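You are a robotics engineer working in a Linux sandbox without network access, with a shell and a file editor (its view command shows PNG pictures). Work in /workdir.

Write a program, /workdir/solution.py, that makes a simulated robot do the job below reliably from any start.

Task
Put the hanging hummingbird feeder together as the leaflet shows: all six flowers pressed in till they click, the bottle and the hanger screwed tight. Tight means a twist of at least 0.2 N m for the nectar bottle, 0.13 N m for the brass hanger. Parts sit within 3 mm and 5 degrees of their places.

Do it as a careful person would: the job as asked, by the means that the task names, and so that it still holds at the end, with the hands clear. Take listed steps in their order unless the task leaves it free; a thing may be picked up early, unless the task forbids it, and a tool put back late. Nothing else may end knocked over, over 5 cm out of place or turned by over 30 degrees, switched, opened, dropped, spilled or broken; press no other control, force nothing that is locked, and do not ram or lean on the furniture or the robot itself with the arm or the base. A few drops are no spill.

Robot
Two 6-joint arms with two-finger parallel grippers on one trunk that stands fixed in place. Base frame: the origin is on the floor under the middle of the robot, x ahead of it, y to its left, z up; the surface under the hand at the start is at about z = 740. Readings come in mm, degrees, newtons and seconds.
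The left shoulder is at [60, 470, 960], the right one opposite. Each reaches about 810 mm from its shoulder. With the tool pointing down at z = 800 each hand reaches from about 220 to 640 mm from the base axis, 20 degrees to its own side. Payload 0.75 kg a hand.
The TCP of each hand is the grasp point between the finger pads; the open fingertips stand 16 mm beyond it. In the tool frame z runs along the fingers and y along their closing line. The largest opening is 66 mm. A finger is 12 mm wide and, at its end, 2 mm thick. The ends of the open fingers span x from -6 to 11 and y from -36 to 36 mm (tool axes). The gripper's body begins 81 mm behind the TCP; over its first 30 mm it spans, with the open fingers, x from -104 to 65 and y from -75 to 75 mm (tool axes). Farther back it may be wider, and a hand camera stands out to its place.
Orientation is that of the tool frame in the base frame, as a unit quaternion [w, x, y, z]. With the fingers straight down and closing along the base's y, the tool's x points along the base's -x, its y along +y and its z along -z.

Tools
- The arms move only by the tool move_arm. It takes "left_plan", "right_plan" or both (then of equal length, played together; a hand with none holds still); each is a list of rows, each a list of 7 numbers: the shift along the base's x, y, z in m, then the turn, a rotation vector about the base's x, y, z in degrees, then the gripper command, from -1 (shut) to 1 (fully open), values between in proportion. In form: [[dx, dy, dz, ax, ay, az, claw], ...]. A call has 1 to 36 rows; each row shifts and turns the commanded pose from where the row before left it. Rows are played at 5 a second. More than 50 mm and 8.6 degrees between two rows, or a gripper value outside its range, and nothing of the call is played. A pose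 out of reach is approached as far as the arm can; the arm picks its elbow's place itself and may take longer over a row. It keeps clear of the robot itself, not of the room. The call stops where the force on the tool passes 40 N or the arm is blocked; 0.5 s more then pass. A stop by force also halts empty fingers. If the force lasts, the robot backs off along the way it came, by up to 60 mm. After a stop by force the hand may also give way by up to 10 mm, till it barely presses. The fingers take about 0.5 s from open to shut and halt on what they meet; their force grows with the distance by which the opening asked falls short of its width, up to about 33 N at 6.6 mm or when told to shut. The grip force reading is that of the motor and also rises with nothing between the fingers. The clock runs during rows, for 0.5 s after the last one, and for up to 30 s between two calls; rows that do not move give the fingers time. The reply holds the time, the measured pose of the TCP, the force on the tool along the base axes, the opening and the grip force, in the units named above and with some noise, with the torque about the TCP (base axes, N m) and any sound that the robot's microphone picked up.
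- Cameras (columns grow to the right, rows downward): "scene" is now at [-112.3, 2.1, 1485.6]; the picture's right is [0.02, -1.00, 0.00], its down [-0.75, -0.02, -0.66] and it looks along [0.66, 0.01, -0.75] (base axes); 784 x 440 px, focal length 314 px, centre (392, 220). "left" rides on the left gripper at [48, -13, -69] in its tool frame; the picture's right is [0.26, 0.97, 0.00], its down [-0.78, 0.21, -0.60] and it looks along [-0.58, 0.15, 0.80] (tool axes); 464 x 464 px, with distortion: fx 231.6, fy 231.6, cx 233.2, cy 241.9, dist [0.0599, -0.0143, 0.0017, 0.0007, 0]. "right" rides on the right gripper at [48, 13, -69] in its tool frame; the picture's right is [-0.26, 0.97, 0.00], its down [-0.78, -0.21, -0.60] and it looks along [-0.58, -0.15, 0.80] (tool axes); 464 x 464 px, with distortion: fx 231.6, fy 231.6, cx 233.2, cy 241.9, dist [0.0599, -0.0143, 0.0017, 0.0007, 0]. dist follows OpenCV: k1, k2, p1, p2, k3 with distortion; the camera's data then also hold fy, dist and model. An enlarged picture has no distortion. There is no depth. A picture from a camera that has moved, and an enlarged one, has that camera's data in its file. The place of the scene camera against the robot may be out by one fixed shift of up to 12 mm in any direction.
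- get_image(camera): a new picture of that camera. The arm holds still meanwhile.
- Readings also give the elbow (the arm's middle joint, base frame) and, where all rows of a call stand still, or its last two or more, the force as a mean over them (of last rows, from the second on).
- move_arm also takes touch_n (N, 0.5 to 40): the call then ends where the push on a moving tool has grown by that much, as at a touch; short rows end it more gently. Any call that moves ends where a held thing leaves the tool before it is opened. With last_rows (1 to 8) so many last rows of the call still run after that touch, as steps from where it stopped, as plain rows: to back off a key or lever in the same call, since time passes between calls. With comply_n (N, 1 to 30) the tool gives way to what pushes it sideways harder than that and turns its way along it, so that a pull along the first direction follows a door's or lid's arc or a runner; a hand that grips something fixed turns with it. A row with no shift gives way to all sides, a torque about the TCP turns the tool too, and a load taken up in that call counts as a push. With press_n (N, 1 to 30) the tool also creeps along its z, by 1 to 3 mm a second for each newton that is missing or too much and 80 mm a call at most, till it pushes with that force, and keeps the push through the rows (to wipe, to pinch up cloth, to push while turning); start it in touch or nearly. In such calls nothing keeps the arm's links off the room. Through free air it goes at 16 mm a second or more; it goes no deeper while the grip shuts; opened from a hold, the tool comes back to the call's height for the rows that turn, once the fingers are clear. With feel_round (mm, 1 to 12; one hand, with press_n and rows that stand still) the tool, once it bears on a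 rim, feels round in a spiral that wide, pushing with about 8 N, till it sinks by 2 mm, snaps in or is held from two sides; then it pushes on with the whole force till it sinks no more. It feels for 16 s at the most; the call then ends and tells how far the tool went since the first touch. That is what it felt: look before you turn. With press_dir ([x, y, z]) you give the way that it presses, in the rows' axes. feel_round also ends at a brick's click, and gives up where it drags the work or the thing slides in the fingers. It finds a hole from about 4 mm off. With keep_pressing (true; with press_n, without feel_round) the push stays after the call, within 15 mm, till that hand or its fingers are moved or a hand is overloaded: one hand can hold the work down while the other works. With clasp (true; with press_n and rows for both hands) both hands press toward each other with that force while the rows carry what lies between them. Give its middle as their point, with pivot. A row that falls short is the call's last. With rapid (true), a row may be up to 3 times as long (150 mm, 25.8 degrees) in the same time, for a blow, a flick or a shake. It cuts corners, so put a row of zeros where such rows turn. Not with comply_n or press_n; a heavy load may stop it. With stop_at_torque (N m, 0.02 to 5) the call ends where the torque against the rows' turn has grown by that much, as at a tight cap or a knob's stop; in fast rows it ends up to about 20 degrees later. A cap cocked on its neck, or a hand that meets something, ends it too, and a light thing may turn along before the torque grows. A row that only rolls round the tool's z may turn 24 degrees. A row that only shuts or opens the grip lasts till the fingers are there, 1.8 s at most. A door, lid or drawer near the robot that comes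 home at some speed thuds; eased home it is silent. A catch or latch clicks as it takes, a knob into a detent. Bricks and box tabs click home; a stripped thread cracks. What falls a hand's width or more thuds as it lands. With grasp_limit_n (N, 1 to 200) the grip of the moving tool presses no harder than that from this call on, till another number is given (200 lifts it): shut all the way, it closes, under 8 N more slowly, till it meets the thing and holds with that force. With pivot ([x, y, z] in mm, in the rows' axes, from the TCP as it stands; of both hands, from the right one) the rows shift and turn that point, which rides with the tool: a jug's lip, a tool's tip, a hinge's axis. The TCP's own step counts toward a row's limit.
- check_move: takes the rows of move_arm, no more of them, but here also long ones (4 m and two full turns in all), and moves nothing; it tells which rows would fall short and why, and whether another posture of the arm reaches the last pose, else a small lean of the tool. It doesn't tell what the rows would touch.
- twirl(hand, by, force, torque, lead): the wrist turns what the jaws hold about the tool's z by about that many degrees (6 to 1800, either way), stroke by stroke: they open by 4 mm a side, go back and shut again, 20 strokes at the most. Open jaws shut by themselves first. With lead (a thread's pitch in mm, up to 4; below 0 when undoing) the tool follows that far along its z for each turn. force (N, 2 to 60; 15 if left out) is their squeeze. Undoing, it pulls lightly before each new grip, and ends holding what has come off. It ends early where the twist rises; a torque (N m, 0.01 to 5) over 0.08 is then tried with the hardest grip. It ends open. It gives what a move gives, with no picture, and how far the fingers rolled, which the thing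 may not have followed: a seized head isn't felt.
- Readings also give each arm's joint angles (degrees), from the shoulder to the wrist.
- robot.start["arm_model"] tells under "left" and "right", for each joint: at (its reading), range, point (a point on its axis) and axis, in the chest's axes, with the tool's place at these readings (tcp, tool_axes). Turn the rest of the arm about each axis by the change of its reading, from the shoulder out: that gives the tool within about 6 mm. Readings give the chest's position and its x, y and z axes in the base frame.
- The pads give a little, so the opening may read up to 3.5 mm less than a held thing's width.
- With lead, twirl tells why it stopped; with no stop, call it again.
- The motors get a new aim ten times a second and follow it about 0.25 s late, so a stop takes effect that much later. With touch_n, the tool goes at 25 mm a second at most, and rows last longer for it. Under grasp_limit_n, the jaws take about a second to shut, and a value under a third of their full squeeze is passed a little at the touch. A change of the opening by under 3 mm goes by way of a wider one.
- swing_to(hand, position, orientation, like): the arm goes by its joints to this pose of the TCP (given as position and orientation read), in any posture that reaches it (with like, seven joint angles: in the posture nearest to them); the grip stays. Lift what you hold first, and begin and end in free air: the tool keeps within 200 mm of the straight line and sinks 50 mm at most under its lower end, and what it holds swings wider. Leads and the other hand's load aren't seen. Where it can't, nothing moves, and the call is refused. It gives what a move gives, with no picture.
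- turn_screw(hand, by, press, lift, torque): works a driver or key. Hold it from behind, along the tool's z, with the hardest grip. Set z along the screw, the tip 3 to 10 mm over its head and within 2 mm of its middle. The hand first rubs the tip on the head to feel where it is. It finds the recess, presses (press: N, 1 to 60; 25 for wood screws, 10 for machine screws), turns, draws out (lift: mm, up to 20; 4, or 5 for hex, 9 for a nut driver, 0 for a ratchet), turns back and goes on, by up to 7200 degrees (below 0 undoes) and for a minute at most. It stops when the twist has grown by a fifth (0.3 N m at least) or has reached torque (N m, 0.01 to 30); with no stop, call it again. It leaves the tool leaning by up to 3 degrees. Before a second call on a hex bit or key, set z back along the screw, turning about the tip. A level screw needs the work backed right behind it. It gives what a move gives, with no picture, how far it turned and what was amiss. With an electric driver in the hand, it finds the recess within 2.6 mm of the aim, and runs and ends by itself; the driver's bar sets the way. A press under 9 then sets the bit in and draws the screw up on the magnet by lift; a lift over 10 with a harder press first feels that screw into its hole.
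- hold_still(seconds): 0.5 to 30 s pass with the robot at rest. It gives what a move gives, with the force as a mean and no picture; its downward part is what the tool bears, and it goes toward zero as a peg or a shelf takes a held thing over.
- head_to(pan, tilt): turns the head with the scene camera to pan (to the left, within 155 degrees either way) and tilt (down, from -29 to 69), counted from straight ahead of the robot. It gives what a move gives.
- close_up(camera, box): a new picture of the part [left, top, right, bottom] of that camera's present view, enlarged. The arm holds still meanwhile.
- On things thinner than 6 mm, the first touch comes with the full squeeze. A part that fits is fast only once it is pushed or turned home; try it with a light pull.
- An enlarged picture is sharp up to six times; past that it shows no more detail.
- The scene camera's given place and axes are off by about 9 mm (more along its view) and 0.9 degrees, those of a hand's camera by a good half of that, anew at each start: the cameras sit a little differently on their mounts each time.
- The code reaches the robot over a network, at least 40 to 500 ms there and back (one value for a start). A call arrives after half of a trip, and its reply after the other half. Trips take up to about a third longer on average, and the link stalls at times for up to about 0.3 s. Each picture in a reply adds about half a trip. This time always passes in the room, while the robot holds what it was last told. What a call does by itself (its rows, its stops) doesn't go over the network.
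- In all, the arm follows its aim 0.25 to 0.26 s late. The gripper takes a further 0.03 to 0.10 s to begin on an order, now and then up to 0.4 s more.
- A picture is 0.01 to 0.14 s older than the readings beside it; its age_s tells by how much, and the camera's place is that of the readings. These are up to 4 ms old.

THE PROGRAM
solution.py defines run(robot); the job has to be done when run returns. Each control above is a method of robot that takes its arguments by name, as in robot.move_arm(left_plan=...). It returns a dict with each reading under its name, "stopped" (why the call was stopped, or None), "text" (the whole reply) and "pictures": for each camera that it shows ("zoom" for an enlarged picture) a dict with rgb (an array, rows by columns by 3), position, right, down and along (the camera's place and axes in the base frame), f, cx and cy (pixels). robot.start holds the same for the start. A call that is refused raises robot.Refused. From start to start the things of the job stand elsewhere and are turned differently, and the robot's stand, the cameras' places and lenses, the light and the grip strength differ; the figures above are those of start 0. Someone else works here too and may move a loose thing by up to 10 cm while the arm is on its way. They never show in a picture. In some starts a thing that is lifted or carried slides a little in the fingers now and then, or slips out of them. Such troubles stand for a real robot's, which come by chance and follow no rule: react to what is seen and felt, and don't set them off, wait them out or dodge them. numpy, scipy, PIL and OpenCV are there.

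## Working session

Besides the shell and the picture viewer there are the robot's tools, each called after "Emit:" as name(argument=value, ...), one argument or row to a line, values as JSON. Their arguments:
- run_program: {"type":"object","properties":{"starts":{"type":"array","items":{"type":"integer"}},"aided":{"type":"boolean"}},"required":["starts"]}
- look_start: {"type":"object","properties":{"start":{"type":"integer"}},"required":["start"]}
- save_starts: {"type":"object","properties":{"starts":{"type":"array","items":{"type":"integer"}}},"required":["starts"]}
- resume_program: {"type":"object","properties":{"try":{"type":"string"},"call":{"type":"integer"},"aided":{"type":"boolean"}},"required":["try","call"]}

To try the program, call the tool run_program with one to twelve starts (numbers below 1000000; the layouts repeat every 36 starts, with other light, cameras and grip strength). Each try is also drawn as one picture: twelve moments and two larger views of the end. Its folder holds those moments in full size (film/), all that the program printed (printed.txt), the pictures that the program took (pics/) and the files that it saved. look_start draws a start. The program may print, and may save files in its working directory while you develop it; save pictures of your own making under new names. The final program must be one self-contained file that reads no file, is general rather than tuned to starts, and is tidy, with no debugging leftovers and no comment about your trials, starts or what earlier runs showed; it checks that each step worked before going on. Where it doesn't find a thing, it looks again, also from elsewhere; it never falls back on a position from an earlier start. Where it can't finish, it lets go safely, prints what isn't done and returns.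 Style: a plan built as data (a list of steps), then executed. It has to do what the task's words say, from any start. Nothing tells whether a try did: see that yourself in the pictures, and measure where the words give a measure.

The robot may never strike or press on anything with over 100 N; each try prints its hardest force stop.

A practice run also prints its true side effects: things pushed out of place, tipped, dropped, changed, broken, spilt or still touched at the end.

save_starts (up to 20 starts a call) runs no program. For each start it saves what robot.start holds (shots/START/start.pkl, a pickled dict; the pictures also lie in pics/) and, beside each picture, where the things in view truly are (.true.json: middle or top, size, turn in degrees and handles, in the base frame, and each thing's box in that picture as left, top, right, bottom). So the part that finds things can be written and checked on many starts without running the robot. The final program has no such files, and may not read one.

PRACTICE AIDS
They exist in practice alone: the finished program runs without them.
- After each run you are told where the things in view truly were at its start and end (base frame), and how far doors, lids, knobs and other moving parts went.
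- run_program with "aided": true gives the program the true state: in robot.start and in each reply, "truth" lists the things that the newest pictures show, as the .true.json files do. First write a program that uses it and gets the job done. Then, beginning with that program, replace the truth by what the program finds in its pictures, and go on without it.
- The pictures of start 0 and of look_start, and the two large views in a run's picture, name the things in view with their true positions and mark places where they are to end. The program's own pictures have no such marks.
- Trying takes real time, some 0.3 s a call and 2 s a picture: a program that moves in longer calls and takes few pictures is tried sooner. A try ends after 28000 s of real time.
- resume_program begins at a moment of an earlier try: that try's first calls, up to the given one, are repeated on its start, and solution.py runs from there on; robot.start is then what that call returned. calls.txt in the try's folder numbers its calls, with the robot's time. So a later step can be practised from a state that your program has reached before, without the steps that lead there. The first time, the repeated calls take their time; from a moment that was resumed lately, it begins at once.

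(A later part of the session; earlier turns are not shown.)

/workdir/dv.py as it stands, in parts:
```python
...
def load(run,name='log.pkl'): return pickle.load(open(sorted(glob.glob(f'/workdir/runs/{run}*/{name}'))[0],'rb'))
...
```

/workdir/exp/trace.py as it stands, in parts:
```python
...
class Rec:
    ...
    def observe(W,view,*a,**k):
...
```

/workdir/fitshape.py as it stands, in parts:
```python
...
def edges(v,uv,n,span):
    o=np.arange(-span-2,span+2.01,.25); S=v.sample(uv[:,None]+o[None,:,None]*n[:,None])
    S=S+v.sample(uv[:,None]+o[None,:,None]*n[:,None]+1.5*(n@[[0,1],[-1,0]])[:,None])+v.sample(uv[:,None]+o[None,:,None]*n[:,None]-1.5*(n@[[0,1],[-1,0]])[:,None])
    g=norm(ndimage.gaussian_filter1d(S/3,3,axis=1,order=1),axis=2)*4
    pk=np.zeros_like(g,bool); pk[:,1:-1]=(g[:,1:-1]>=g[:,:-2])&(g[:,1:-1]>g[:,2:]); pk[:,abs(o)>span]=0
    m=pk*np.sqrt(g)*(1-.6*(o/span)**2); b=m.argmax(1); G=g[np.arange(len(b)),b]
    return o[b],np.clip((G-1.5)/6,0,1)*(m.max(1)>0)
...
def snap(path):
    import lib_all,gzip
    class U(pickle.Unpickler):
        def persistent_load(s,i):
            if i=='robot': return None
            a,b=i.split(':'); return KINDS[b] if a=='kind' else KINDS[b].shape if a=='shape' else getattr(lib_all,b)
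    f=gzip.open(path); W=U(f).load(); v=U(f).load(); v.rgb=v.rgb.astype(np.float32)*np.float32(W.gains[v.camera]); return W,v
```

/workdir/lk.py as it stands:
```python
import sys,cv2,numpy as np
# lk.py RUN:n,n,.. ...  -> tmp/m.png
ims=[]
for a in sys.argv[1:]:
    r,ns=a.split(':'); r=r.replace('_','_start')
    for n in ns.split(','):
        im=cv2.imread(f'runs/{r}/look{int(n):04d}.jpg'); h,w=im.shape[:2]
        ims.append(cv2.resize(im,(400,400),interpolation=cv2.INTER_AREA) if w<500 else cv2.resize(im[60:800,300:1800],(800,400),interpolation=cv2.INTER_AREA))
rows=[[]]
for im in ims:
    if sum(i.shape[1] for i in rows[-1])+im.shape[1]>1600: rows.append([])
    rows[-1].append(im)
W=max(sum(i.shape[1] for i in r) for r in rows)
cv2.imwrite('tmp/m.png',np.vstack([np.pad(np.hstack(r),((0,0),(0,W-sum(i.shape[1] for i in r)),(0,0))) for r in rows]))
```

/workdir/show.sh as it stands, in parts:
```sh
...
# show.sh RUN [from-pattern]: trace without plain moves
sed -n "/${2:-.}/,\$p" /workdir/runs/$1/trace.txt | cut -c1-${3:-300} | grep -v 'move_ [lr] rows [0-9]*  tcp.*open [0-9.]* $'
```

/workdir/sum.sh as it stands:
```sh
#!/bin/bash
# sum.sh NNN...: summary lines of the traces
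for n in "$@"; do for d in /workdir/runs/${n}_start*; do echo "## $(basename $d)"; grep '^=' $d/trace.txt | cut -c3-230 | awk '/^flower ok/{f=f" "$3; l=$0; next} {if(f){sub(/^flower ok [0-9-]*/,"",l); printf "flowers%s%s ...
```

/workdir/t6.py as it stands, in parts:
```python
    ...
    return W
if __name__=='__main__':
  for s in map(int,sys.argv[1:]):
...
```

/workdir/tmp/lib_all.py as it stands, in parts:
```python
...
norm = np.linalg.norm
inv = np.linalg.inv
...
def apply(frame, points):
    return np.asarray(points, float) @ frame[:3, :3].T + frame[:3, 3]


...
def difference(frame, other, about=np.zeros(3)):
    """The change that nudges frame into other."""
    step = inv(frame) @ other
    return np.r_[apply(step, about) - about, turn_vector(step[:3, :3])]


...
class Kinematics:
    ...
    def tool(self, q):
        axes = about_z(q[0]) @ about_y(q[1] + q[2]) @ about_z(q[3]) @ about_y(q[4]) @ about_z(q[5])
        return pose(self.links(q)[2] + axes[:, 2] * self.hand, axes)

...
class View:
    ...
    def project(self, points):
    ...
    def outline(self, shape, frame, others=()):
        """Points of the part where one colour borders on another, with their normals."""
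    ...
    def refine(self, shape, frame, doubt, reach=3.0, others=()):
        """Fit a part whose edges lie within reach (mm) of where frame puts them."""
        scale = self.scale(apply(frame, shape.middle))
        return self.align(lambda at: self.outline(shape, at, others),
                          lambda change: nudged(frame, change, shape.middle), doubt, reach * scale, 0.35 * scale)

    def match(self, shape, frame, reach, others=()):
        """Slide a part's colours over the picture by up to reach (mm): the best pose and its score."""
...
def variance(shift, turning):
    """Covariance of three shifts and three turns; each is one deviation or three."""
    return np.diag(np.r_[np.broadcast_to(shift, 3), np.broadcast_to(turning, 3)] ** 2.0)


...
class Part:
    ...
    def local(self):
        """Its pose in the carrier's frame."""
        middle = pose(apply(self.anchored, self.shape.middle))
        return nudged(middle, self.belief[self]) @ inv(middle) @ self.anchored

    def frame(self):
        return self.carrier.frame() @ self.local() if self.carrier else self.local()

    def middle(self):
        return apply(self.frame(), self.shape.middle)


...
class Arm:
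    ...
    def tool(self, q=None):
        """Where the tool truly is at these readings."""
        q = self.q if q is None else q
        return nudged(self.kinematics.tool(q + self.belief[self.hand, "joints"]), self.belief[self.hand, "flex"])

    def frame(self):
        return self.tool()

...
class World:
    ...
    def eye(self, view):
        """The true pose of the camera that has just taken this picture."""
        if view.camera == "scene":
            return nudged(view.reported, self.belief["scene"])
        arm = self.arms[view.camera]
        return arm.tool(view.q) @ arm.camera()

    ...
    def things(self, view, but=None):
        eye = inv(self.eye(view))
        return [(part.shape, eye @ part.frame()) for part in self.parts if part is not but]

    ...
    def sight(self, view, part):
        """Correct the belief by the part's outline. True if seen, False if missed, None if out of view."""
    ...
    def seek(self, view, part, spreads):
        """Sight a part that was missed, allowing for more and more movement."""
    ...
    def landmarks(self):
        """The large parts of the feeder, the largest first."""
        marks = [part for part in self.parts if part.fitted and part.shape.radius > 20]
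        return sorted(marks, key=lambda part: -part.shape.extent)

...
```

Emit:
run_program(
  starts=[5,10,15,1],
  aided=true,
)

```text
start 5: the program ran to its end; ended at 1222 s after 625 calls; force stops 0; side effects: none; picture: runs/024_start5/film.png
truly, at the start (base frame, mm): feeder basin middle [418.0, 384.0, 764.0], turned 7.0 degrees; perch ring middle [402.0, 635.0, 763.0], turned -89.0 degrees; feeder cover middle [362.0, 96.0, 758.0], turned -90.0 degrees; ant moat middle [353.0, 219.0, 753.0], turned 162.0 degrees; feeder flower middle [460.0, -114.0, 749.0], turned -167.0 degrees; feeder flower middle [455.0, 125.0, 758.0], turned 41.0 degrees; feeder flower middle [418.0, -98.0, 749.0], turned 130.0 degrees; feeder flower middle [482.0, 218.0, 749.0], turned 176.0 degrees; feeder flower middle [540.0, 215.0, 749.0], turned 145.0 degrees; feeder flower middle [245.0, -56.0, 749.0], turned -101.0 degrees; nectar bottle middle [268.0, 360.0, 821.0], turned -165.0 degrees; brass hanger middle [546.0, 10.0, 770.0], turned -118.0 degrees; right feeder parts board middle [418.0, 46.0, 752.0], turned -90.0 degrees; left feeder parts board middle [402.0, 635.0, 749.0], turned -89.0 degrees
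truly, at the end (base frame, mm): feeder basin middle [416.0, 374.0, 764.0], turned -58.0 degrees; perch ring middle [415.0, 373.0, 756.0], turned 175.0 degrees; feeder cover middle [415.0, 373.0, 781.0], turned -132.0 degrees; ant moat middle [415.0, 373.0, 913.0], turned 169.0 degrees; feeder flower middle [458.0, 364.0, 776.0], turned 97.0 degrees; feeder flower middle [372.0, 382.0, 776.0], turned 24.0 degrees; feeder flower middle [386.0, 340.0, 776.0], turned 119.0 degrees; feeder flower middle [444.0, 406.0, 776.0], turned 82.0 degrees; feeder flower middle [401.0, 415.0, 776.0], turned 97.0 degrees; feeder flower middle [429.0, 331.0, 776.0], turned -149.0 degrees; nectar bottle middle [416.0, 374.0, 858.0], turned -95.0 degrees; brass hanger middle [416.0, 374.0, 947.0], turned 124.0 degrees; left feeder parts board middle [402.0, 635.0, 749.0], turned -89.0 degrees
flower onto cover: the flower is not where it was
flower onto cover: the fingers missed the flower
flower onto cover: the flower is not where it was
while setting the flower down: the flower is not where it was
moat onto bottle: the moat is not where it was

start 10: the program ran to its end; ended at 1251 s after 622 calls; force stops 0; side effects: none; picture: runs/024_start10/film.png
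truly, at the start (base frame, mm): feeder basin middle [285.0, 280.0, 764.0], turned 54.0 degrees; perch ring middle [345.0, 631.0, 763.0], turned -89.0 degrees; feeder cover middle [260.0, 99.0, 758.0], turned -90.0 degrees; ant moat middle [398.0, 22.0, 762.0], turned 38.0 degrees; feeder flower middle [294.0, -134.0, 749.0], turned -46.0 degrees; feeder flower middle [437.0, 110.0, 758.0], turned -71.0 degrees; feeder flower middle [490.0, 183.0, 749.0], turned -102.0 degrees; feeder flower middle [519.0, 95.0, 749.0], turned -56.0 degrees; feeder flower middle [418.0, 178.0, 749.0], turned -123.0 degrees; feeder flower middle [364.0, 138.0, 758.0], turned -174.0 degrees; nectar bottle middle [498.0, 409.0, 821.0], turned 49.0 degrees; brass hanger middle [353.0, -186.0, 761.0], turned -54.0 degrees; right feeder parts board middle [360.0, 45.0, 752.0], turned -90.0 degrees; left feeder parts board middle [345.0, 631.0, 749.0], turned -89.0 degrees; red sock middle [595.0, -153.0, 748.0], its own corners (two of the hem, then the upper outer ends) [[453.0, -121.0, 752.0], [589.0, -219.0, 748.0], [746.0, -141.0, 751.0], [718.0, -93.0, 756.0]], the middle of its top edge [566.0, -149.0, 746.0], 100% lying open; red sock middle [595.0, -149.0, 742.0], its own corners (two of the hem, then the upper outer ends) [[452.0, -117.0, 744.0], [589.0, -216.0, 742.0], [747.0, -138.0, 743.0], [717.0, -86.0, 745.0]], the middle of its top edge [566.0, -145.0, 741.0], 100% lying open
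truly, at the end (base frame, mm): feeder basin middle [278.0, 260.0, 764.0], turned -66.0 degrees; perch ring middle [277.0, 260.0, 756.0], turned 59.0 degrees; feeder cover middle [278.0, 260.0, 781.0], turned -95.0 degrees; ant moat middle [277.0, 261.0, 913.0], turned -64.0 degrees; feeder flower middle [318.0, 278.0, 776.0], turned 46.0 degrees; feeder flower middle [274.0, 216.0, 776.0], turned -14.0 degrees; feeder flower middle [238.0, 241.0, 776.0], turned 11.0 degrees; feeder flower middle [314.0, 235.0, 776.0], turned 128.0 degrees; feeder flower middle [242.0, 285.0, 776.0], turned -81.0 degrees; feeder flower middle [282.0, 304.0, 776.0], turned 142.0 degrees; nectar bottle middle [278.0, 260.0, 858.0], turned 20.0 degrees; brass hanger middle [278.0, 260.0, 947.0], turned -110.0 degrees; left feeder parts board middle [345.0, 631.0, 749.0], turned -89.0 degrees
cover onto basin: the ring is not where it was
flower onto cover: the cover is not where it was
flower onto cover: the fingers missed the flower
flower onto cover: the flower is not where it was
hanger onto bottle: the hanger does not sit in its place

start 15: the program ran to its end; ended at 500 s after 241 calls; force stops 0; side effects: none; picture: runs/024_start15/film.png
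truly, at the start (base frame, mm): feeder basin middle [436.0, 331.0, 764.0], turned -163.0 degrees; perch ring middle [438.0, 555.0, 763.0], turned -91.0 degrees; feeder cover middle [354.0, 95.0, 758.0], turned -90.0 degrees; ant moat middle [504.0, 27.0, 762.0], turned 149.0 degrees; feeder flower middle [456.0, -52.0, 758.0], turned -63.0 degrees; feeder flower middle [534.0, 112.0, 758.0], turned -175.0 degrees; feeder flower middle [328.0, -97.0, 749.0], turned 61.0 degrees; feeder flower middle [262.0, 193.0, 749.0], turned 159.0 degrees; feeder flower middle [256.0, -40.0, 749.0], turned -94.0 degrees; feeder flower middle [498.0, 215.0, 749.0], turned -75.0 degrees; nectar bottle middle [571.0, 211.0, 821.0], turned 7.0 degrees; brass hanger middle [258.0, 82.0, 761.0], turned -86.0 degrees; right feeder parts board middle [410.0, 45.0, 752.0], turned -90.0 degrees; left feeder parts board middle [438.0, 555.0, 749.0], turned -91.0 degrees; red sock middle [645.0, -153.0, 748.0], its own corners (two of the hem, then the upper outer ends) [[503.0, -121.0, 752.0], [639.0, -219.0, 748.0], [796.0, -141.0, 751.0], [768.0, -92.0, 756.0]], the middle of its top edge [616.0, -149.0, 746.0], 100% lying open; red sock middle [645.0, -149.0, 742.0], its own corners (two of the hem, then the upper outer ends) [[502.0, -117.0, 744.0], [639.0, -216.0, 742.0], [797.0, -138.0, 743.0], [767.0, -86.0, 745.0]], the middle of its top edge [616.0, -145.0, 741.0], 100% lying open
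truly, at the end (base frame, mm): feeder basin middle [436.0, 331.0, 764.0], turned -163.0 degrees; perch ring middle [436.0, 332.0, 756.0], turned -135.0 degrees; feeder cover middle [436.0, 331.0, 781.0], turned -61.0 degrees; ant moat middle [504.0, 27.0, 762.0], turned 149.0 degrees; feeder flower middle [301.0, 243.0, 749.0], turned 110.0 degrees; feeder flower middle [414.0, 294.0, 776.0], turned 43.0 degrees; feeder flower middle [328.0, -97.0, 749.0], turned 61.0 degrees; feeder flower middle [392.0, 332.0, 776.0], turned -121.0 degrees; feeder flower middle [256.0, -40.0, 749.0], turned -94.0 degrees; feeder flower middle [415.0, 370.0, 776.0], turned 26.0 degrees; nectar bottle middle [571.0, 211.0, 821.0], turned 7.0 degrees; brass hanger middle [258.0, 82.0, 761.0], turned -86.0 degrees; left feeder parts board middle [438.0, 555.0, 749.0], turned -91.0 degrees
flower onto cover: the cover is not where it was
flower onto cover: the cover is not where it was
flower onto cover: the cover is not where it was
flower onto cover: the cover is not where it was
flower onto cover: the cover is not where it was

start 1: the program ran to its end; ended at 1542 s after 715 calls; force stops 0; side effects: none; picture: runs/024_start1/film.png
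truly, at the start (base frame, mm): feeder basin middle [554.0, 301.0, 764.0], turned -141.0 degrees; perch ring middle [444.0, 551.0, 763.0], turned -83.0 degrees; feeder cover middle [361.0, 119.0, 758.0], turned -93.0 degrees; ant moat middle [500.0, -118.0, 762.0], turned -173.0 degrees; feeder flower middle [486.0, -44.0, 758.0], turned 8.0 degrees; feeder flower middle [346.0, 19.0, 758.0], turned -171.0 degrees; feeder flower middle [461.0, 130.0, 749.0], turned -48.0 degrees; feeder flower middle [605.0, -85.0, 749.0], turned 6.0 degrees; feeder flower middle [340.0, -138.0, 749.0], turned -88.0 degrees; feeder flower middle [468.0, -194.0, 749.0], turned 68.0 degrees; nectar bottle middle [627.0, 1.0, 821.0], turned -137.0 degrees; brass hanger middle [610.0, 116.0, 761.0], turned 134.0 degrees; right feeder parts board middle [460.0, -5.0, 752.0], turned -90.0 degrees; left feeder parts board middle [444.0, 551.0, 749.0], turned -83.0 degrees
truly, at the end (base frame, mm): feeder basin middle [551.0, 302.0, 764.0], turned -172.0 degrees; perch ring middle [552.0, 301.0, 756.0], turned -135.0 degrees; feeder cover middle [552.0, 302.0, 781.0], turned -105.0 degrees; ant moat middle [552.0, 302.0, 913.0], turned -124.0 degrees; feeder flower middle [510.0, 290.0, 776.0], turned -112.0 degrees; feeder flower middle [521.0, 333.0, 777.0], turned -132.0 degrees; feeder flower middle [563.0, 344.0, 776.0], turned -66.0 degrees; feeder flower middle [595.0, 313.0, 776.0], turned 2.0 degrees; nectar bottle middle [551.0, 302.0, 858.0], turned -77.0 degrees; brass hanger middle [551.0, 302.0, 947.0], turned -1.0 degrees; left feeder parts board middle [444.0, 551.0, 749.0], turned -83.0 degrees
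cover onto basin: the cover is not where it was
cover onto basin: the left arm was stopped: stopped in row 5 (left hand): the held thing left the tool; the commanded pose is now the measured one
cover onto basin: the ring is not where it was
flower onto cover: the cover is not where it was
flower onto cover: the cover is not where it was
flower onto cover: the cover is not where it was
flower onto cover: the cover is not where it was
```

```bash
cd /workdir; ./sum.sh 024; ls runs/024_start*/snap* | wc -l
```

```text
## 024_start1
basin ok 0-23 r0z764t0; ring ok 23-53 r1z756t0; TROUBLE @79 in lower_in: the cover is not where it was
TROUBLE @111 in slip_on: the left arm was stopped: stopped in row 5 (left hand): the held thing left the tool; the commanded pose is now the measured one
TROUBLE @136 in hover: the ring is not where it was
cover ok 53-158 r1z781t0; flowers 158-183 183-208 208-236 236-283 r44z776t0 r44z776t0 r45z776t0 r43z777t0; TROUBLE @296 in hover: the cover is not where it was
TROUBLE @307 in hover: the cover is not where it was
TROUBLE @318 in hover: the cover is not where it was
flowers 283-342 r43z776t0 r44z777t0 r44z776t0 r44z777t0 r44z776t0; TROUBLE @377 in hover: the cover is not where it was
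flowers 342-397 r45z776t0 r43z776t0 r45z776t0 r44z776t0 r43z777t0 r44z776t0; bottle ok 397-527 r0z858t0; moat ok 527-576 r1z913t0; hanger ok 576-710 r0z947t0; left [] cpu 210
## 024_start10
basin ok 0-23 r0z764t0; ring ok 23-49 r1z756t0; TROUBLE @61 in hover: the ring is not where it was
cover ok 49-84 r0z781t0; flowers 84-106 106-130 r44z776t0 r45z776t0; TROUBLE @143 in hover: the cover is not where it was
flowers 130-167 167-198 198-224 r45z776t0 r44z776t0 r43z776t0 r43z776t0 r45z776t0; TROUBLE @236 in pick: the fingers missed the flower
TROUBLE @263 in set_down: the flower is not where it was
flowers 224-310 r44z776t0 r45z776t0 r43z776t0 r43z776t0 r45z776t0 r43z776t0; bottle ok 310-420 r0z858t0; moat ok 420-445 r0z913t0; TROUBLE @585 in confirm: the hanger does not sit in its place
hanger ok 445-617 r0z947t0; left [] cpu 201
## 024_start15
basin ok 0-23 r0z764t0; ring ok 23-55 r1z756t0; cover ok 55-84 r1z781t0; flowers 84-108 108-137 137-166 r43z776t0 r44z776t0 r44z776t0; TROUBLE @183 in hover: the cover is not where it was
TROUBLE @194 in hover: the cover is not where it was
TROUBLE @205 in hover: the cover is not where it was
TROUBLE @216 in hover: the cover is not where it was
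TROUBLE @227 in hover: the cover is not where it was
flower FAILED 166-227 r43z776t0 r44z776t0 r44z776t0
left ['flower', 'flower', 'flower', 'bottle', 'moat', 'hanger'] cpu 96
## 024_start5
basin ok 0-23 r0z764t0; ring ok 23-50 r1z756t0; cover ok 50-78 r0z781t0; flowers 78-99 99-124 124-150 r44z776t0 r44z776t0 r44z776t0; TROUBLE @173 in pick: the flower is not where it was
TROUBLE @197 in pick: the fingers missed the flower
TROUBLE @222 in click_in: the flower is not where it was
TROUBLE @226 in set_down: the flower is not where it was
flowers 150-263 263-288 288-334 r44z776t0 r44z776t0 r43z776t0 r43z776t0 r44z776t0 r45z776t0; bottle ok 334-442 r0z858t0; TROUBLE @445 in pick: the moat is not where it was
moat ok 442-484 r1z913t0; hanger ok 484-620 r0z947t0; left [] cpu 195
53
```

```bash
cd /workdir; python3 lk.py 024_1:79,136,296,377 024_10:61,143,263 024_15:183
```

```text
(no output)
```

View /workdir/tmp/m.png

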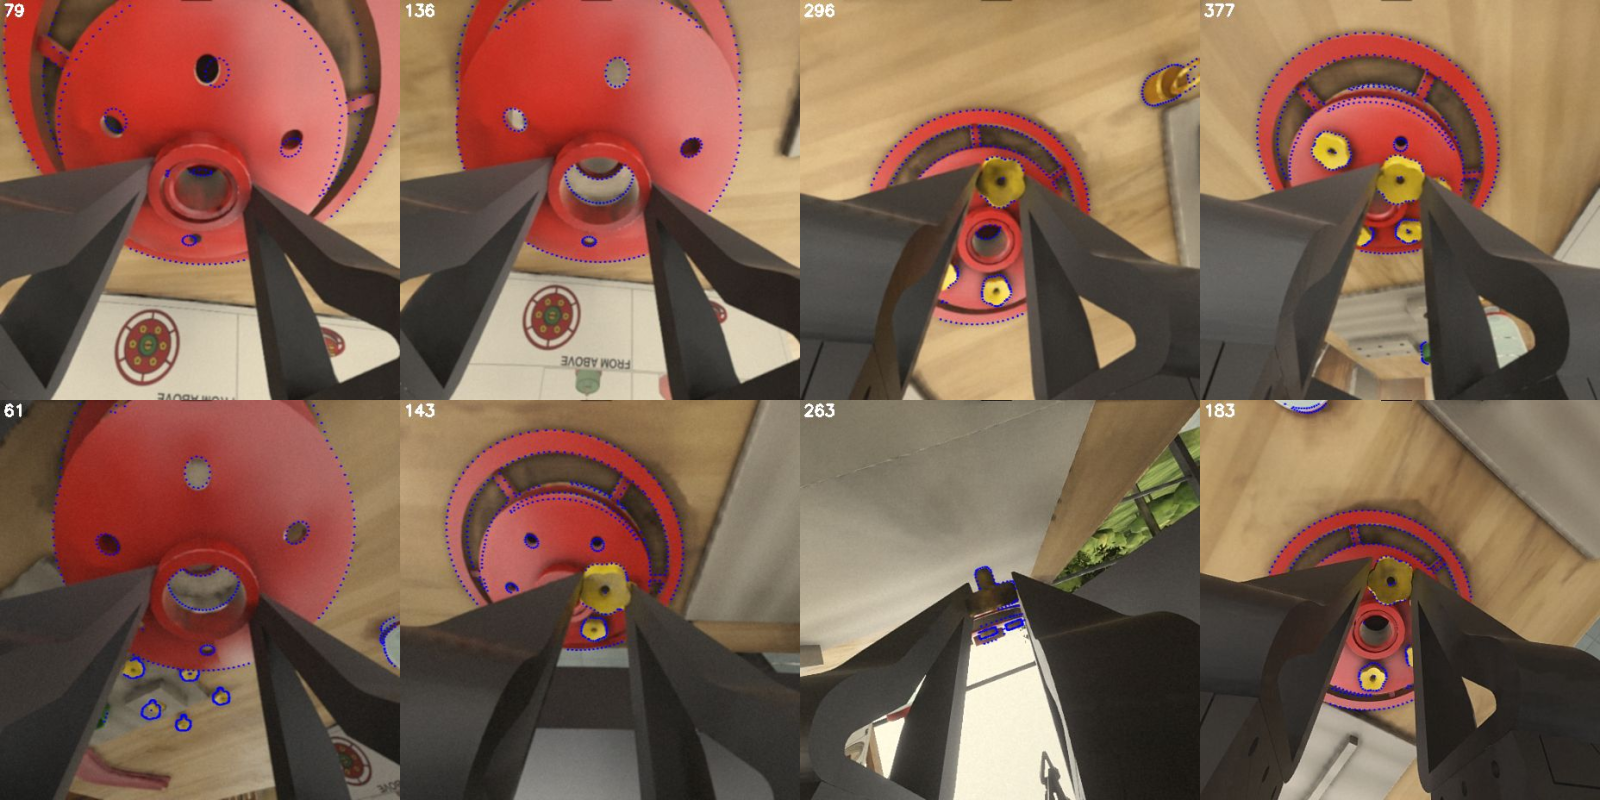

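```bash
cd /workdir; cat > sn.py <<'E'
# sn.py RUN:n:name[:held] ... : replays a missed look, shows the part's edges
from fitshape import *
def show(v,p,fr,o,size=500):
    P,n,s=v.outline(p.shape,fr,o); uv=v.project(apply(fr,P)); off,found=v.edges(uv,n,s,2.5) if len(P) else ([],[])
    h=np.clip(v.project(apply(fr,p.shape.hull)),0,464); c=(h.min(0)+h.max(0))/2; r=max(np.ptp(h,axis=0).max()*.6,30); k=size/2/r; o_=c-r
    im=cv2.warpAffine(np.clip(v.rgb,0,255).astype(np.uint8)[:,:,::-1],np.array([[k,0,-o_[0]*k],[0,k,-o_[1]*k]]),(size,size),flags=cv2.INTER_CUBIC)
    for u,f_,d in zip(uv,found,off): cv2.circle(im,tuple(np.round((u-o_)*k).astype(int)),2,(0,255,0) if f_ and abs(d)<1.2 else (0,255,255) if f_ else (255,0,0),-1)
    return im
def pick_part(W,v,name):
    return min((p for p in W.parts if p.name==name),key=lambda p:norm(p.middle()-W.arms[v.camera].tool()[:3,3]))
if __name__=='__main__':
  ims=[]
  for a in sys.argv[1:]:
    r,n,name=a.split(':'); W,v=snap(f"runs/{r.replace('_','_start')}/snap{n}.gz"); p=pick_part(W,v,name); last={}
    bf=W.best_fit
    def best_fit(view,kind,guess,doubt,reach,others):
        f=bf(view,kind,guess,doubt,reach,others)
        if kind is p.kind and norm((W.eye(v)@guess-p.frame())[:3,3])<20:
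            g=inv(W.eye(v))@p.frame(); print(a,'sd',np.sqrt(np.diag(doubt)),'reach %.1f'%reach,'guess',difference(g,guess,p.shape.middle)[:3],'fit',difference(g,f.frame,p.shape.middle),'sup %.2f'%f.support,f.seen); last.setdefault('f',f)
        return f
    W.best_fit=best_fit; s=W.observe(v); print('  ->',s[p],s[p] or W.seek(v,p,(2,5)))
    ims.append(show(v,p,last['f'].frame if last else inv(W.eye(v))@p.frame(),W.things(v,p)))
  cv2.imwrite('tmp/m.png',np.hstack(ims))
E
python3 sn.py 024_10:143:cover 024_1:377:cover 024_1:79:cover
```

```text
024_10:143:cover sd [0.79 0.77 0.99 0.59 0.6  4.4 ] reach 3.6 guess [-0. -0.  0.] fit [-0.54 -1.14  0.2   0.08  0.06  0.38] sup 0.51 43
024_10:143:cover sd [2.94 2.93 0.89 0.59 0.6  8.56] reach 7.3 guess [-0.75 -1.47 -1.31] fit [-0.37 -1.77 -0.94 -0.09 -0.25  0.51] sup 0.49 40
024_10:143:cover sd [ 7.66  7.66  0.89  0.59  0.6  22.88] reach 7.3 guess [-0.75 -1.47 -1.31] fit [-0.37 -1.77 -0.93 -0.09 -0.25  0.5 ] sup 0.49 40
  -> False False
024_1:377:cover sd [0.79 0.77 0.95 0.58 0.59 4.31] reach 3.6 guess [-0.  0.  0.] fit [ 0.52  2.05  0.61 -0.04 -0.17 -0.25] sup 0.50 25
024_1:377:cover sd [2.91 2.9  0.8  0.58 0.58 8.52] reach 7.3 guess [ 0.93  1.34 -1.33] fit [-0.23  2.14 -1.53 -0.19 -0.4  -2.37] sup 0.54 28
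024_1:377:cover sd [ 7.65  7.64  0.8   0.58  0.58 22.86] reach 7.3 guess [ 0.93  1.34 -1.33] fit [-0.27  2.15 -1.57 -0.22 -0.4  -2.41] sup 0.54 28
  -> False False
024_1:79:cover sd [1.52 1.51 1.55 2.89 2.89 2.91] reach 5.9 guess [-3.26 -3.48 -1.31] fit [-2.49 -3.21 -1.9   2.77 -0.67 -0.14] sup 0.33 34
024_1:79:cover sd [3.21 3.21 3.22 7.64 7.64 7.65] reach 7.3 guess [-3.26 -3.48 -1.31] fit [-1.9  -1.68  0.85  3.64  0.13  2.37] sup 0.32 35
024_1:79:cover sd [ 7.77  7.76  7.77 19.26 19.26 19.26] reach 7.3 guess [-3.26 -3.48 -1.31] fit [-3.38 -2.44 -1.7   1.51 -2.37  9.48] sup 0.38 39
  -> False False
```

View /workdir/tmp/m.png

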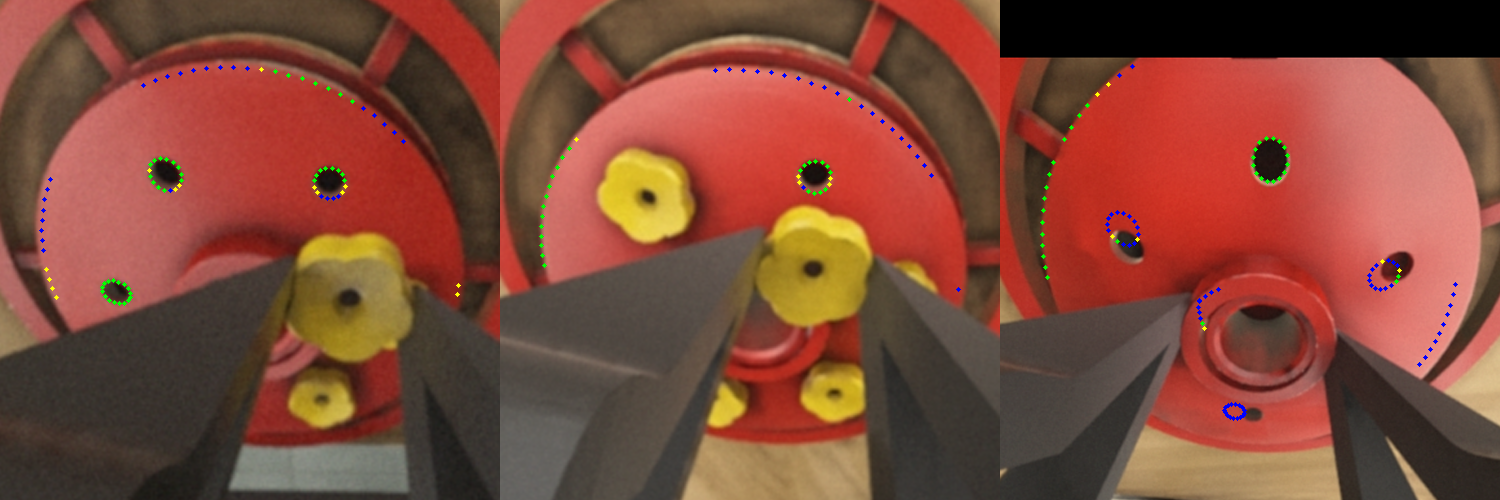

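```bash
cd /workdir; cat > t11.py <<'E'
from sn import *
ims=[]
for r,n in (('024_start1',377),('024_start10',143)):
    W,v=snap(f'runs/{r}/snap{n}.gz'); p=pick_part(W,v,'cover'); ring=pick_part(W,v,'ring'); W.sight(v,ring)
    g=inv(W.eye(v))@p.frame(); o=W.things(v,p)
    P,nn,s=v.outline(p.shape,g,o); print(sorted({(round(norm(q[:2]),0),round(q[2]),*map(int,sd)) for q,sd in zip(P,s) if norm(q[:2])>50}),'eye',inv(g)[:3,3],p.local()[:3,3])
    fit=v.refine(p.shape,g,variance(3,3),4,o); print(difference(g,fit.frame,p.shape.middle),fit.support)
    ims+=[show(v,p,g,o,400),show(v,p,fit.frame,o,400)]
cv2.imwrite('tmp/m.png',np.hstack(ims))
E
python3 t11.py; grep -n 'RED, GREEN\|NOTHING *=' src/*.py | head -3
```

```text
[(np.float64(63.0), 0, 1, 4), (np.float64(63.0), 5, 1, 0)] eye [ 68.06  61.86 130.84] [-0.14 -0.07 32.19]
[ 0.03  2.75  0.3  -1.2  -0.95 -1.24] 0.5490196078431373
[(np.float64(63.0), 0, 1, 4), (np.float64(63.0), 5, 1, 0)] eye [-64.66 -64.59 137.28] [-0.56 -0.59 32.03]
[-1.72 -1.69  2.17 -3.19  1.21 -0.45] 0.654320987654321
src/g_world.py:101:        coloured = np.max([likeness(rgb, colour) for colour in (RED, GREEN, YELLOW)], axis=0) > 0
src/g_world.py:156:        coloured = np.max([likeness(rgb, colour) for colour in (RED, GREEN, YELLOW, WHITE)], axis=0) > -0.4
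src/g_world.py:358:        for colour in (RED, GREEN, YELLOW):
```

View /workdir/tmp/m.png

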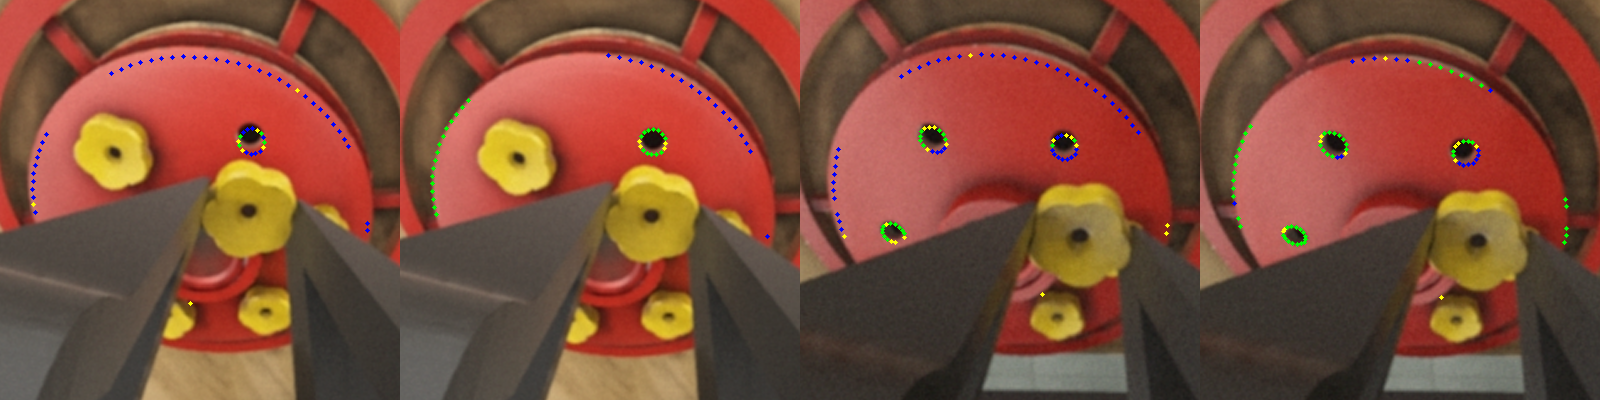

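```bash
cd /workdir; cat > t12.py <<'E'
from sn import *
for f in sorted(glob.glob('runs/024_start*/snap*.gz'))[::2]:
    W,v=snap(f); M={p.name:p for p in W.landmarks()}
    if 'cover' not in M or 'bottle' in M or norm((M['cover'].middle()-W.eye(v)[:3,3])[:2])>130: continue
    out=[]
    for p in [M['ring'],M['cover']]+[q for q in W.parts if q.name=='flower' and q.fitted][:3]:
        g=inv(W.eye(v))@p.frame(); o=W.things(v,p); fr=g
        for k in range(2): fit=v.refine(p.shape,fr,variance(5,(.3,.3,3)),4,o); fr=fit.frame
        if fit.seen>10:
            d=(W.eye(v)@fr-p.frame())[:3,3]; sd=np.sqrt(inv(fit.information+inv(variance(5,(.3,.3,3))))[2,2]); out.append(f'{p.name[:3]} {np.round(d,1)} ±{sd:.1f} s{fit.support:.2f}')
    print(f[14:-3],np.round(inv(M['cover'].frame())[:3]@W.eye(v)[:,3]).astype(int),*out[:3])
E
python3 t12.py | sed 's/  */ /g'
```

```text
1/snap170 [-16 85 135] rin [-2. -1.9 -0.4] ±0.2 s0.78 cov [-2.9 -0.8 1.4] ±0.3 s0.68
1/snap334 [ 47 -6 119] rin [-0.8 0.5 -1.3] ±0.2 s0.73 cov [0.9 0.9 0.4] ±0.6 s0.76 flo [0.2 0.4 0.9] ±0.6 s0.94
1/snap377 [ 67 62 131] rin [-1.1 -0.3 -0.3] ±0.2 s0.79 cov [0.8 3.1 1.7] ±0.3 s0.75 flo [0.2 0.9 2. ] ±3.0 s0.94
1/snap390 [ 62 60 114] rin [-0.5 -2.3 -0.4] ±0.2 s0.78 cov [0.4 0. 0.6] ±0.3 s0.44 flo [ 1.3 -2. 1.3] ±2.0 s0.95
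1/snap397 [ 63 57 122] rin [-0.2 -0.7 -0.5] ±0.2 s0.76 cov [2. 1.7 1.3] ±0.3 s1.00 flo [1. 0.3 1.5] ±1.7 s0.92
10/snap125 [-82 44 97] rin [-0. 0.4 -0.5] ±0.2 s0.69 cov [-0.4 -0.9 -0. ] ±0.3 s0.85
10/snap156 [-59 -60 119] rin [-1.5 -1.3 -0.9] ±0.2 s0.73 cov [ 1.2 -1.6 1.9] ±0.3 s0.55 flo [ 0.8 -1.3 2.2] ±0.8 s0.91
10/snap162 [-59 -58 102] rin [-0.8 0. -0.8] ±0.1 s0.76 cov [ 1.4 -0.4 2. ] ±0.4 s0.57 flo [ 2.3 -0.2 2.2] ±0.7 s0.85
10/snap211 [ 89 -48 132] rin [ 0.3 -0.3 -0.9] ±0.2 s0.71 cov [1.2 4.7 1.5] ±0.2 s0.72 flo [1.2 1.1 0.3] ±2.7 s1.00
10/snap299 [ 70 52 133] rin [-0.6 -0.4 -1.1] ±0.2 s0.74 cov [-3. 0.7 0.9] ±0.3 s0.81 flo [-2.6 -1. 3.3] ±2.1 s0.87
15/snap124 [-84 42 135] rin [-0. 0.7 -0.1] ±0.2 s0.80 cov [-3. 0.1 2.2] ±0.3 s0.84 flo [-0.9 -0. 2.7] ±2.0 s1.00
15/snap183 [ 5 -54 164] rin [0.4 0.6 0. ] ±0.3 s0.83 flo [0.8 0.7 1.3] ±1.1 s0.93 flo [-0.9 1.8 1.4] ±4.4 s0.92
5/snap288 [ 78 -12 118] rin [-0. -0.3 -0.9] ±0.2 s0.76 cov [-0.2 0.5 -0.4] ±0.5 s0.52 flo [0.6 0.3 1.4] ±0.7 s0.98
5/snap325 [ 62 58 109] rin [-0.9 -2.1 -1.2] ±0.2 s0.75 cov [-0.6 -0.3 -0.4] ±0.3 s0.45 flo [-1. -1.1 0.3] ±2.5 s1.00
5/snap334 [ 61 55 117] rin [-0.6 -0.3 -0.7] ±0.2 s0.77 cov [0.4 2.4 1. ] ±0.2 s1.00 flo [-2.5 2.5 1.1] ±1.5 s0.96
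```

```bash
cd /workdir; cat > t11.py <<'E'
from sn import *
ims=[]
for r,n in (('024_start1',397),('024_start5',334)):
    W,v=snap(f'runs/{r}/snap{n}.gz'); p=pick_part(W,v,'ring')
    g=inv(W.eye(v))@p.frame(); o=W.things(v,p)
    fit=v.refine(p.shape,g,variance(5,(.3,.3,3)),4,o)
    ims+=[show(v,p,fit.frame,o,900)[:560]]
cv2.imwrite('tmp/m.png',np.hstack(ims))
E
python3 t11.py; python3 -c "
import json,glob
for t in json.load(open(glob.glob('/workdir/shots/5/pics/*scene.true.json')[0]))['things'][:5]: print({k:v for k,v in t.items() if k in('name','size','centre','middle')})" 2>&1 | tail -5
```

```text
{'name': 'feeder basin', 'centre': [418.0, 384.0, 764.0], 'size': [134.0, 134.0, 48.0]}
{'name': 'perch ring', 'centre': [402.0, 635.0, 763.0], 'size': [184.0, 184.0, 9.0]}
{'name': 'feeder cover', 'centre': [362.0, 96.0, 758.0], 'size': [126.0, 126.0, 18.0]}
{'name': 'ant moat', 'centre': [353.0, 219.0, 753.0], 'size': [52.0, 52.0, 26.0]}
{'name': 'feeder flower', 'centre': [460.0, -114.0, 749.0], 'size': [23.0, 22.0, 18.0]}
```

View /workdir/tmp/m.png

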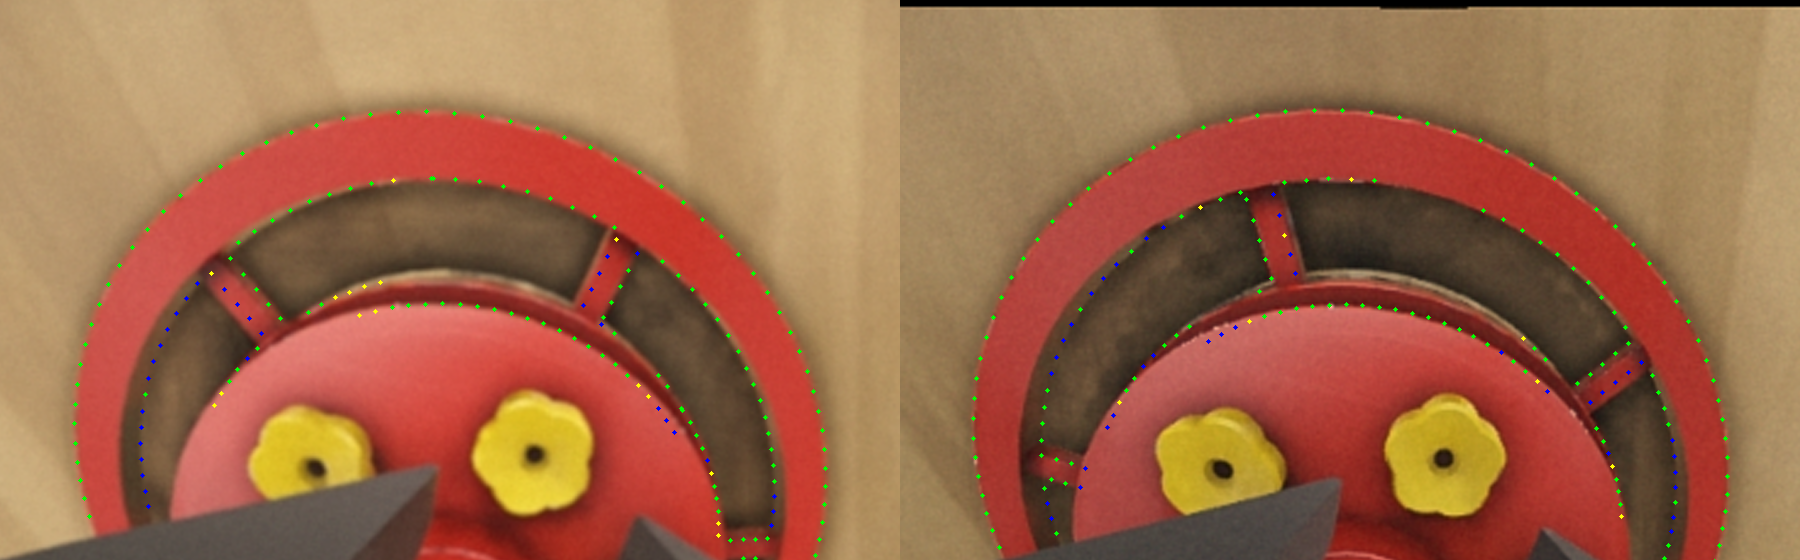

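```bash
cd /workdir; cat > tv.sh <<'E'
#!/bin/bash
# tv.sh RUN a b [all]: trace between calls a and b
awk -v a=$2 -v b=$3 '{ if (match($0,/[#@][0-9]+/)) n=substr($0,RSTART+1,RLENGTH-1)+0; if (n>=a && n<=b) print }' /workdir/runs/${1/_/_start}/trace.txt | { if [ -z "$4" ]; then grep -v 'move_ [lr] rows [0-9]*  tcp.*open [0-9.]* $'; else cat; fi; } | sed -e "s/'press_n'/p/; s/'feel_round'/feel/; s/move_ //; s/stopped: //; s/ cpu [0-9]*//; s/\.0,/,/g; s/\.0\]/]/g; s/^ *//; s/  */ /g" | cut -c1-${W:-170}
E
chmod +x tv.sh; ./tv.sh 024_1 100 112 a; echo; ./tv.sh 024_10 224 238 a
```

```text
look#101 s RIN BOT BAS COV MOA HAN FLO FLO FLO FLO FLO FLO
rin [-2.9,0.6,0.4] tilt 0.0/0 | bot [-5.1,1,-0.5] tilt 0.4/0 | bas [-2.4,-0.1,-0] tilt 0.0/0 | cov [-2.9,-0.5,0.3] tilt 0.2/0
slip_on cover @101
pick cover left spin 312 slant 0 cost 8 @101
#102 l rows 20 tcp [357.4,240.3,830.6] F [0,-0,3] T 0.02 open 65.9 
look#103 l RIN BOT bas COV HAN FLO FLO FLO
cov [-3.2,-0.2,0.5] tilt 0.2/0
#104 l rows 5 tcp [362.7,239.2,791.3] F [-2,2,2] T -0.02 open 65.9 
look#105 l RIN BOT COV HAN FLO FLO FLO
cov [-2.9,-0.3,0.6] tilt 0.2/0
#106 l rows 2 tcp [363.7,238.3,790.7] F [-2,3,1] T 0.00 open 58.0 
#107 l rows 3 tcp [360.3,238.8,776.8] F [2,-2,1] T -0.03 open 58.0 
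#108 l rows 3 tcp [359.9,239.7,762.9] F [-2,1,0] T -0.03 open 58.0 
#109 l rows 3 tcp [362.1,238.4,762.8] F [2,-1,1] T -0.00 open 58.0 
#110 l rows 2 tcp [362,238.6,762.4] F [2,-1,8] T -0.06 open 43.9 
#111 l rows 5 tcp [362.9,237.4,805.8] F [1,0,0] T 0.00 open 0.0 stopped in row 5: the held thing left the tool
= TROUBLE @111 in slip_on: the left arm was stopped in row 5 (left hand): the held thing left the tool; the commanded pose is now the measured one
recover @111
let_go @111
#112 l rows 2 tcp [363.2,237.1,805.7] F [1,-2,-0] T -0.02 open 12.0 

look#224 l RIN bas COV moa HAN FLO FLO FLO
rin [1.9,-1.3,0.3] tilt 0.0/0 | bas [2.4,-0.4,-0] tilt 0.1/0 | cov [1.2,-0.8,0.3] tilt 0.2/0 | flo [1.9,-1.4,0.8] tilt 0.8/0
= flower ok 198-224 r45z776t0 r44z776t0 r43z776t0 r43z776t0 r45z776t0
CHECKPOINT 224 flower
click_in flower @224
pick flower left spin 108 slant -24 cost 21 @224
#225 l rows 36 tcp [310.8,-68.1,852.4] F [-2,5,-1] T 0.01 open 66.0 
#226 l rows 10 tcp [290.8,-95.7,820.1] F [0,-1,1] T 0.01 open 66.0 
look#227 l HAN FLO
flo [2.9,-1.5,0] tilt 0.0/0
#228 l rows 5 tcp [294.7,-116.4,785.3] F [-2,6,1] T -0.02 open 66.0 
look#229 l HAN FLO
han [2.9,-1.2,-0.6] tilt 0.1/0 | flo [3,-1.4,-0] tilt 0.0/0
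#230 l rows 2 tcp [295,-117.4,785.5] F [-2,5,1] T -0.01 open 34.0 
#231 l rows 3 tcp [295.2,-122.6,773.7] F [-2,7,0] T -0.02 open 34.0 
#232 l rows 3 tcp [295.6,-125.4,774.6] F [-1,3,0] T 0.01 open 34.0 
#233 l rows 3 tcp [295.8,-127,763.8] F [-2,7,1] T -0.03 open 34.0 
#234 l rows 3 tcp [296.5,-131.8,765.5] F [1,-1,1] T 0.05 open 34.0 
#235 l rows 3 tcp [296.7,-127.8,764] F [0,0,1] T 0.01 open 34.0 
#236 l rows 2 tcp [295.6,-125.7,762.8] F [-2,6,1] T 0.01 open 0.0 
= TROUBLE @236 in pick: the fingers missed the flower
recover @236
let_go @236
#237 l rows 2 tcp [296,-126.1,763.2] F [-0,1,-0] T 0.00 open 12.0 
#238 l rows 6 tcp [293.3,-110.8,801.9] F [3,-7,-2] T 0.02 open 12.0 
```

```bash
cd /workdir; ./tv.sh 024_10 248 285 | grep -v '^rin'; echo; ./tv.sh 024_5 150 245 | grep -v '^rin'; python3 lk.py 024_10:229,252,254,261 024_5:173,190,222,226
```

```text
look#249 s RIN BOT bas COV moa HAN FLO FLO FLO FLO FLO
click_in flower @249
pick flower right spin -85 slant 43 cost 4 @249
look#251 r HAN FLO
han [-2.4,-2.8,-0.5] tilt 0.2/0 | flo [-1.8,-2.6,0.3] tilt 43.8/46
look#253 r HAN FLO
han [-3.7,-3.4,-0.5] tilt 0.1/0 | flo [-3.1,-2.9,0.3] tilt 44.7/46
look#260 r HAN FLO*
han [-3.6,-3.4,-0.5] tilt 0.1/0 | flo [-3.8,-2.5,-0.6] tilt 52.4/58
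set_down flower @260
look#263 r COV flo flo flo*
flo [-2.7,4.1,1.8] tilt 3.6/9
= TROUBLE @263 in set_down: the flower is not where it was
recover @263
let_go @263
put_away flower @264
look#266 r rin flo FLO*
flo [-3.6,1.3,3.1] tilt 6.1/9
set_down flower @266
look#268 r RIN bas flo flo*
release flower @270
look#273 r rin COV flo flo flo FLO FLO
flo [1,3.5,0.2] tilt 0.0/0
survey @276
look#285 s RIN BOT bas COV MOA HAN FLO FLO FLO FLO FLO FLO
click_in flower @285
pick flower left spin 192 slant 0 cost 1 @285

look#150 l RIN BOT bas COV FLO FLO
= flower ok 124-150 r44z776t0 r44z776t0 r44z776t0
CHECKPOINT 150 flower
click_in flower @150
pick flower right spin 60 slant 24 cost 10 @150
look#153 r RIN bot COV moa HAN FLO FLO
flo [3.8,3.9,0.1] tilt 0.0/0
look#155 r RIN bot bas cov moa HAN FLO FLO
flo [3.4,4.2,0.1] tilt 0.1/0 | flo [4.1,3.8,0.1] tilt 0.0/0
look#161 r RIN cov FLO FLO*
flo [3.4,4.2,0] tilt 0.1/0 | flo [3.9,2.7,-0.1] tilt 2.9/3
set_down flower @161
look#163 r RIN cov FLO*
flo [5.5,3.4,0.7] tilt 1.5/2
release flower @165
look#168 r RIN cov moa flo FLO
flo [5.5,3.7,-0] tilt 0.0/0
pick flower left spin 300 slant 0 cost 1 @168
look#171 l moa HAN FLO FLO
flo [3.2,2.5,0] tilt 0.0/0
look#173 l FLO flo
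flo [-72.8,-23.5,1] tilt 0.0/46
= TROUBLE @173 in pick: the flower is not where it was
recover @173
let_go @173
survey @177
look#186 s RIN BOT bas COV MOA HAN FLO FLO FLO FLO FLO
click_in flower @186
pick flower left spin 240 slant 0 cost 1 @186
look#188 l moa HAN FLO FLO
flo [-1.2,2.6,1] tilt 0.0/46
look#190 l HAN FLO FLO
flo [-1.3,2.6,0.9] tilt 0.1/46
= TROUBLE @197 in pick: the fingers missed the flower
recover @197
let_go @197
survey @201
look#210 s RIN BOT bas COV moa HAN FLO FLO FLO FLO FLO
click_in flower @210
pick flower left spin 110 slant -6 cost 24 @210
look#212 l RIN bot cov moa HAN FLO
flo [3.2,5,0.8] tilt 56.1/47
look#214 l RIN bot moa FLO
flo [3.1,5,0.8] tilt 56.2/47
look#222 l bot moa flo flo flo flo*
flo [3.5,4.8,0] tilt 56.4/48
= TROUBLE @222 in click_in: the flower is not where it was
recover @222
let_go @222
put_away flower @222
look#224 l RIN BOT COV moa FLO flo FLO flo*
flo [4,4.3,0.4] tilt 56.4/48
set_down flower @224
look#226 l moa HAN
= TROUBLE @226 in set_down: the flower is not where it was
#227 l rows 36 {p: 2} tcp [402.4,116,773.4] F [-0,0,5] T -0.00 open 21.2 
survey @231
look#240 s RIN BOT bas COV MOA HAN FLO FLO FLO FLO FLO
click_in flower @240
pick flower left spin 252 slant 0 cost 1 @240
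look#242 l HAN FLO
flo [3,4,-0] tilt 0.0/0
look#244 l HAN FLO FLO
flo [3,3.8,-0] tilt 0.1/0[ WARN:0@0.019] global loadsave.cpp:275 findDecoder imread_('runs/024_start10/look0252.jpg'): can't open/read file: check file path/integrity
Traceback (most recent call last):
  File "/workdir/lk.py", line 7, in <module>
    im=cv2.imread(f'runs/{r}/look{int(n):04d}.jpg'); h,w=im.shape[:2]
                                                         ^^^^^^^^
AttributeError: 'NoneType' object has no attribute 'shape'
```

```bash
cd /workdir; cat > lk.py <<'E'
import sys,cv2,glob,numpy as np
# lk.py RUN:n,n,.. ...  -> tmp/m.png ; a trailing z crops the middle
ims=[]
for a in sys.argv[1:]:
    r,ns=a.split(':'); r=r.replace('_','_start')
    for n in ns.split(','):
        z=n.endswith('z'); n=int(n.rstrip('z'))
        f=min(glob.glob(f'runs/{r}/look*.jpg'),key=lambda f:abs(int(f[-8:-4])-n)); im=cv2.imread(f); h,w=im.shape[:2]
        if z: im=im[110:330,135:355].copy(); cv2.putText(im,f[-8:-4],(2,12),0,.4,(255,255,255),1)
        ims.append(cv2.resize(im,(400,400),interpolation=cv2.INTER_AREA if not z else cv2.INTER_CUBIC) if w<500 else cv2.resize(im[60:800,300:1800],(800,400),interpolation=cv2.INTER_AREA))
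rows=[[]]
for im in ims:
    if sum(i.shape[1] for i in rows[-1])+im.shape[1]>1600: rows.append([])
    rows[-1].append(im)
W=max(sum(i.shape[1] for i in r) for r in rows)
cv2.imwrite('tmp/m.png',np.vstack([np.pad(np.hstack(r),((0,0),(0,W-sum(i.shape[1] for i in r)),(0,0))) for r in rows]))
E
python3 lk.py 024_10:229z,253z,260z,263z 024_5:190z,214z,222z,226z
```

```text
(no output)
```

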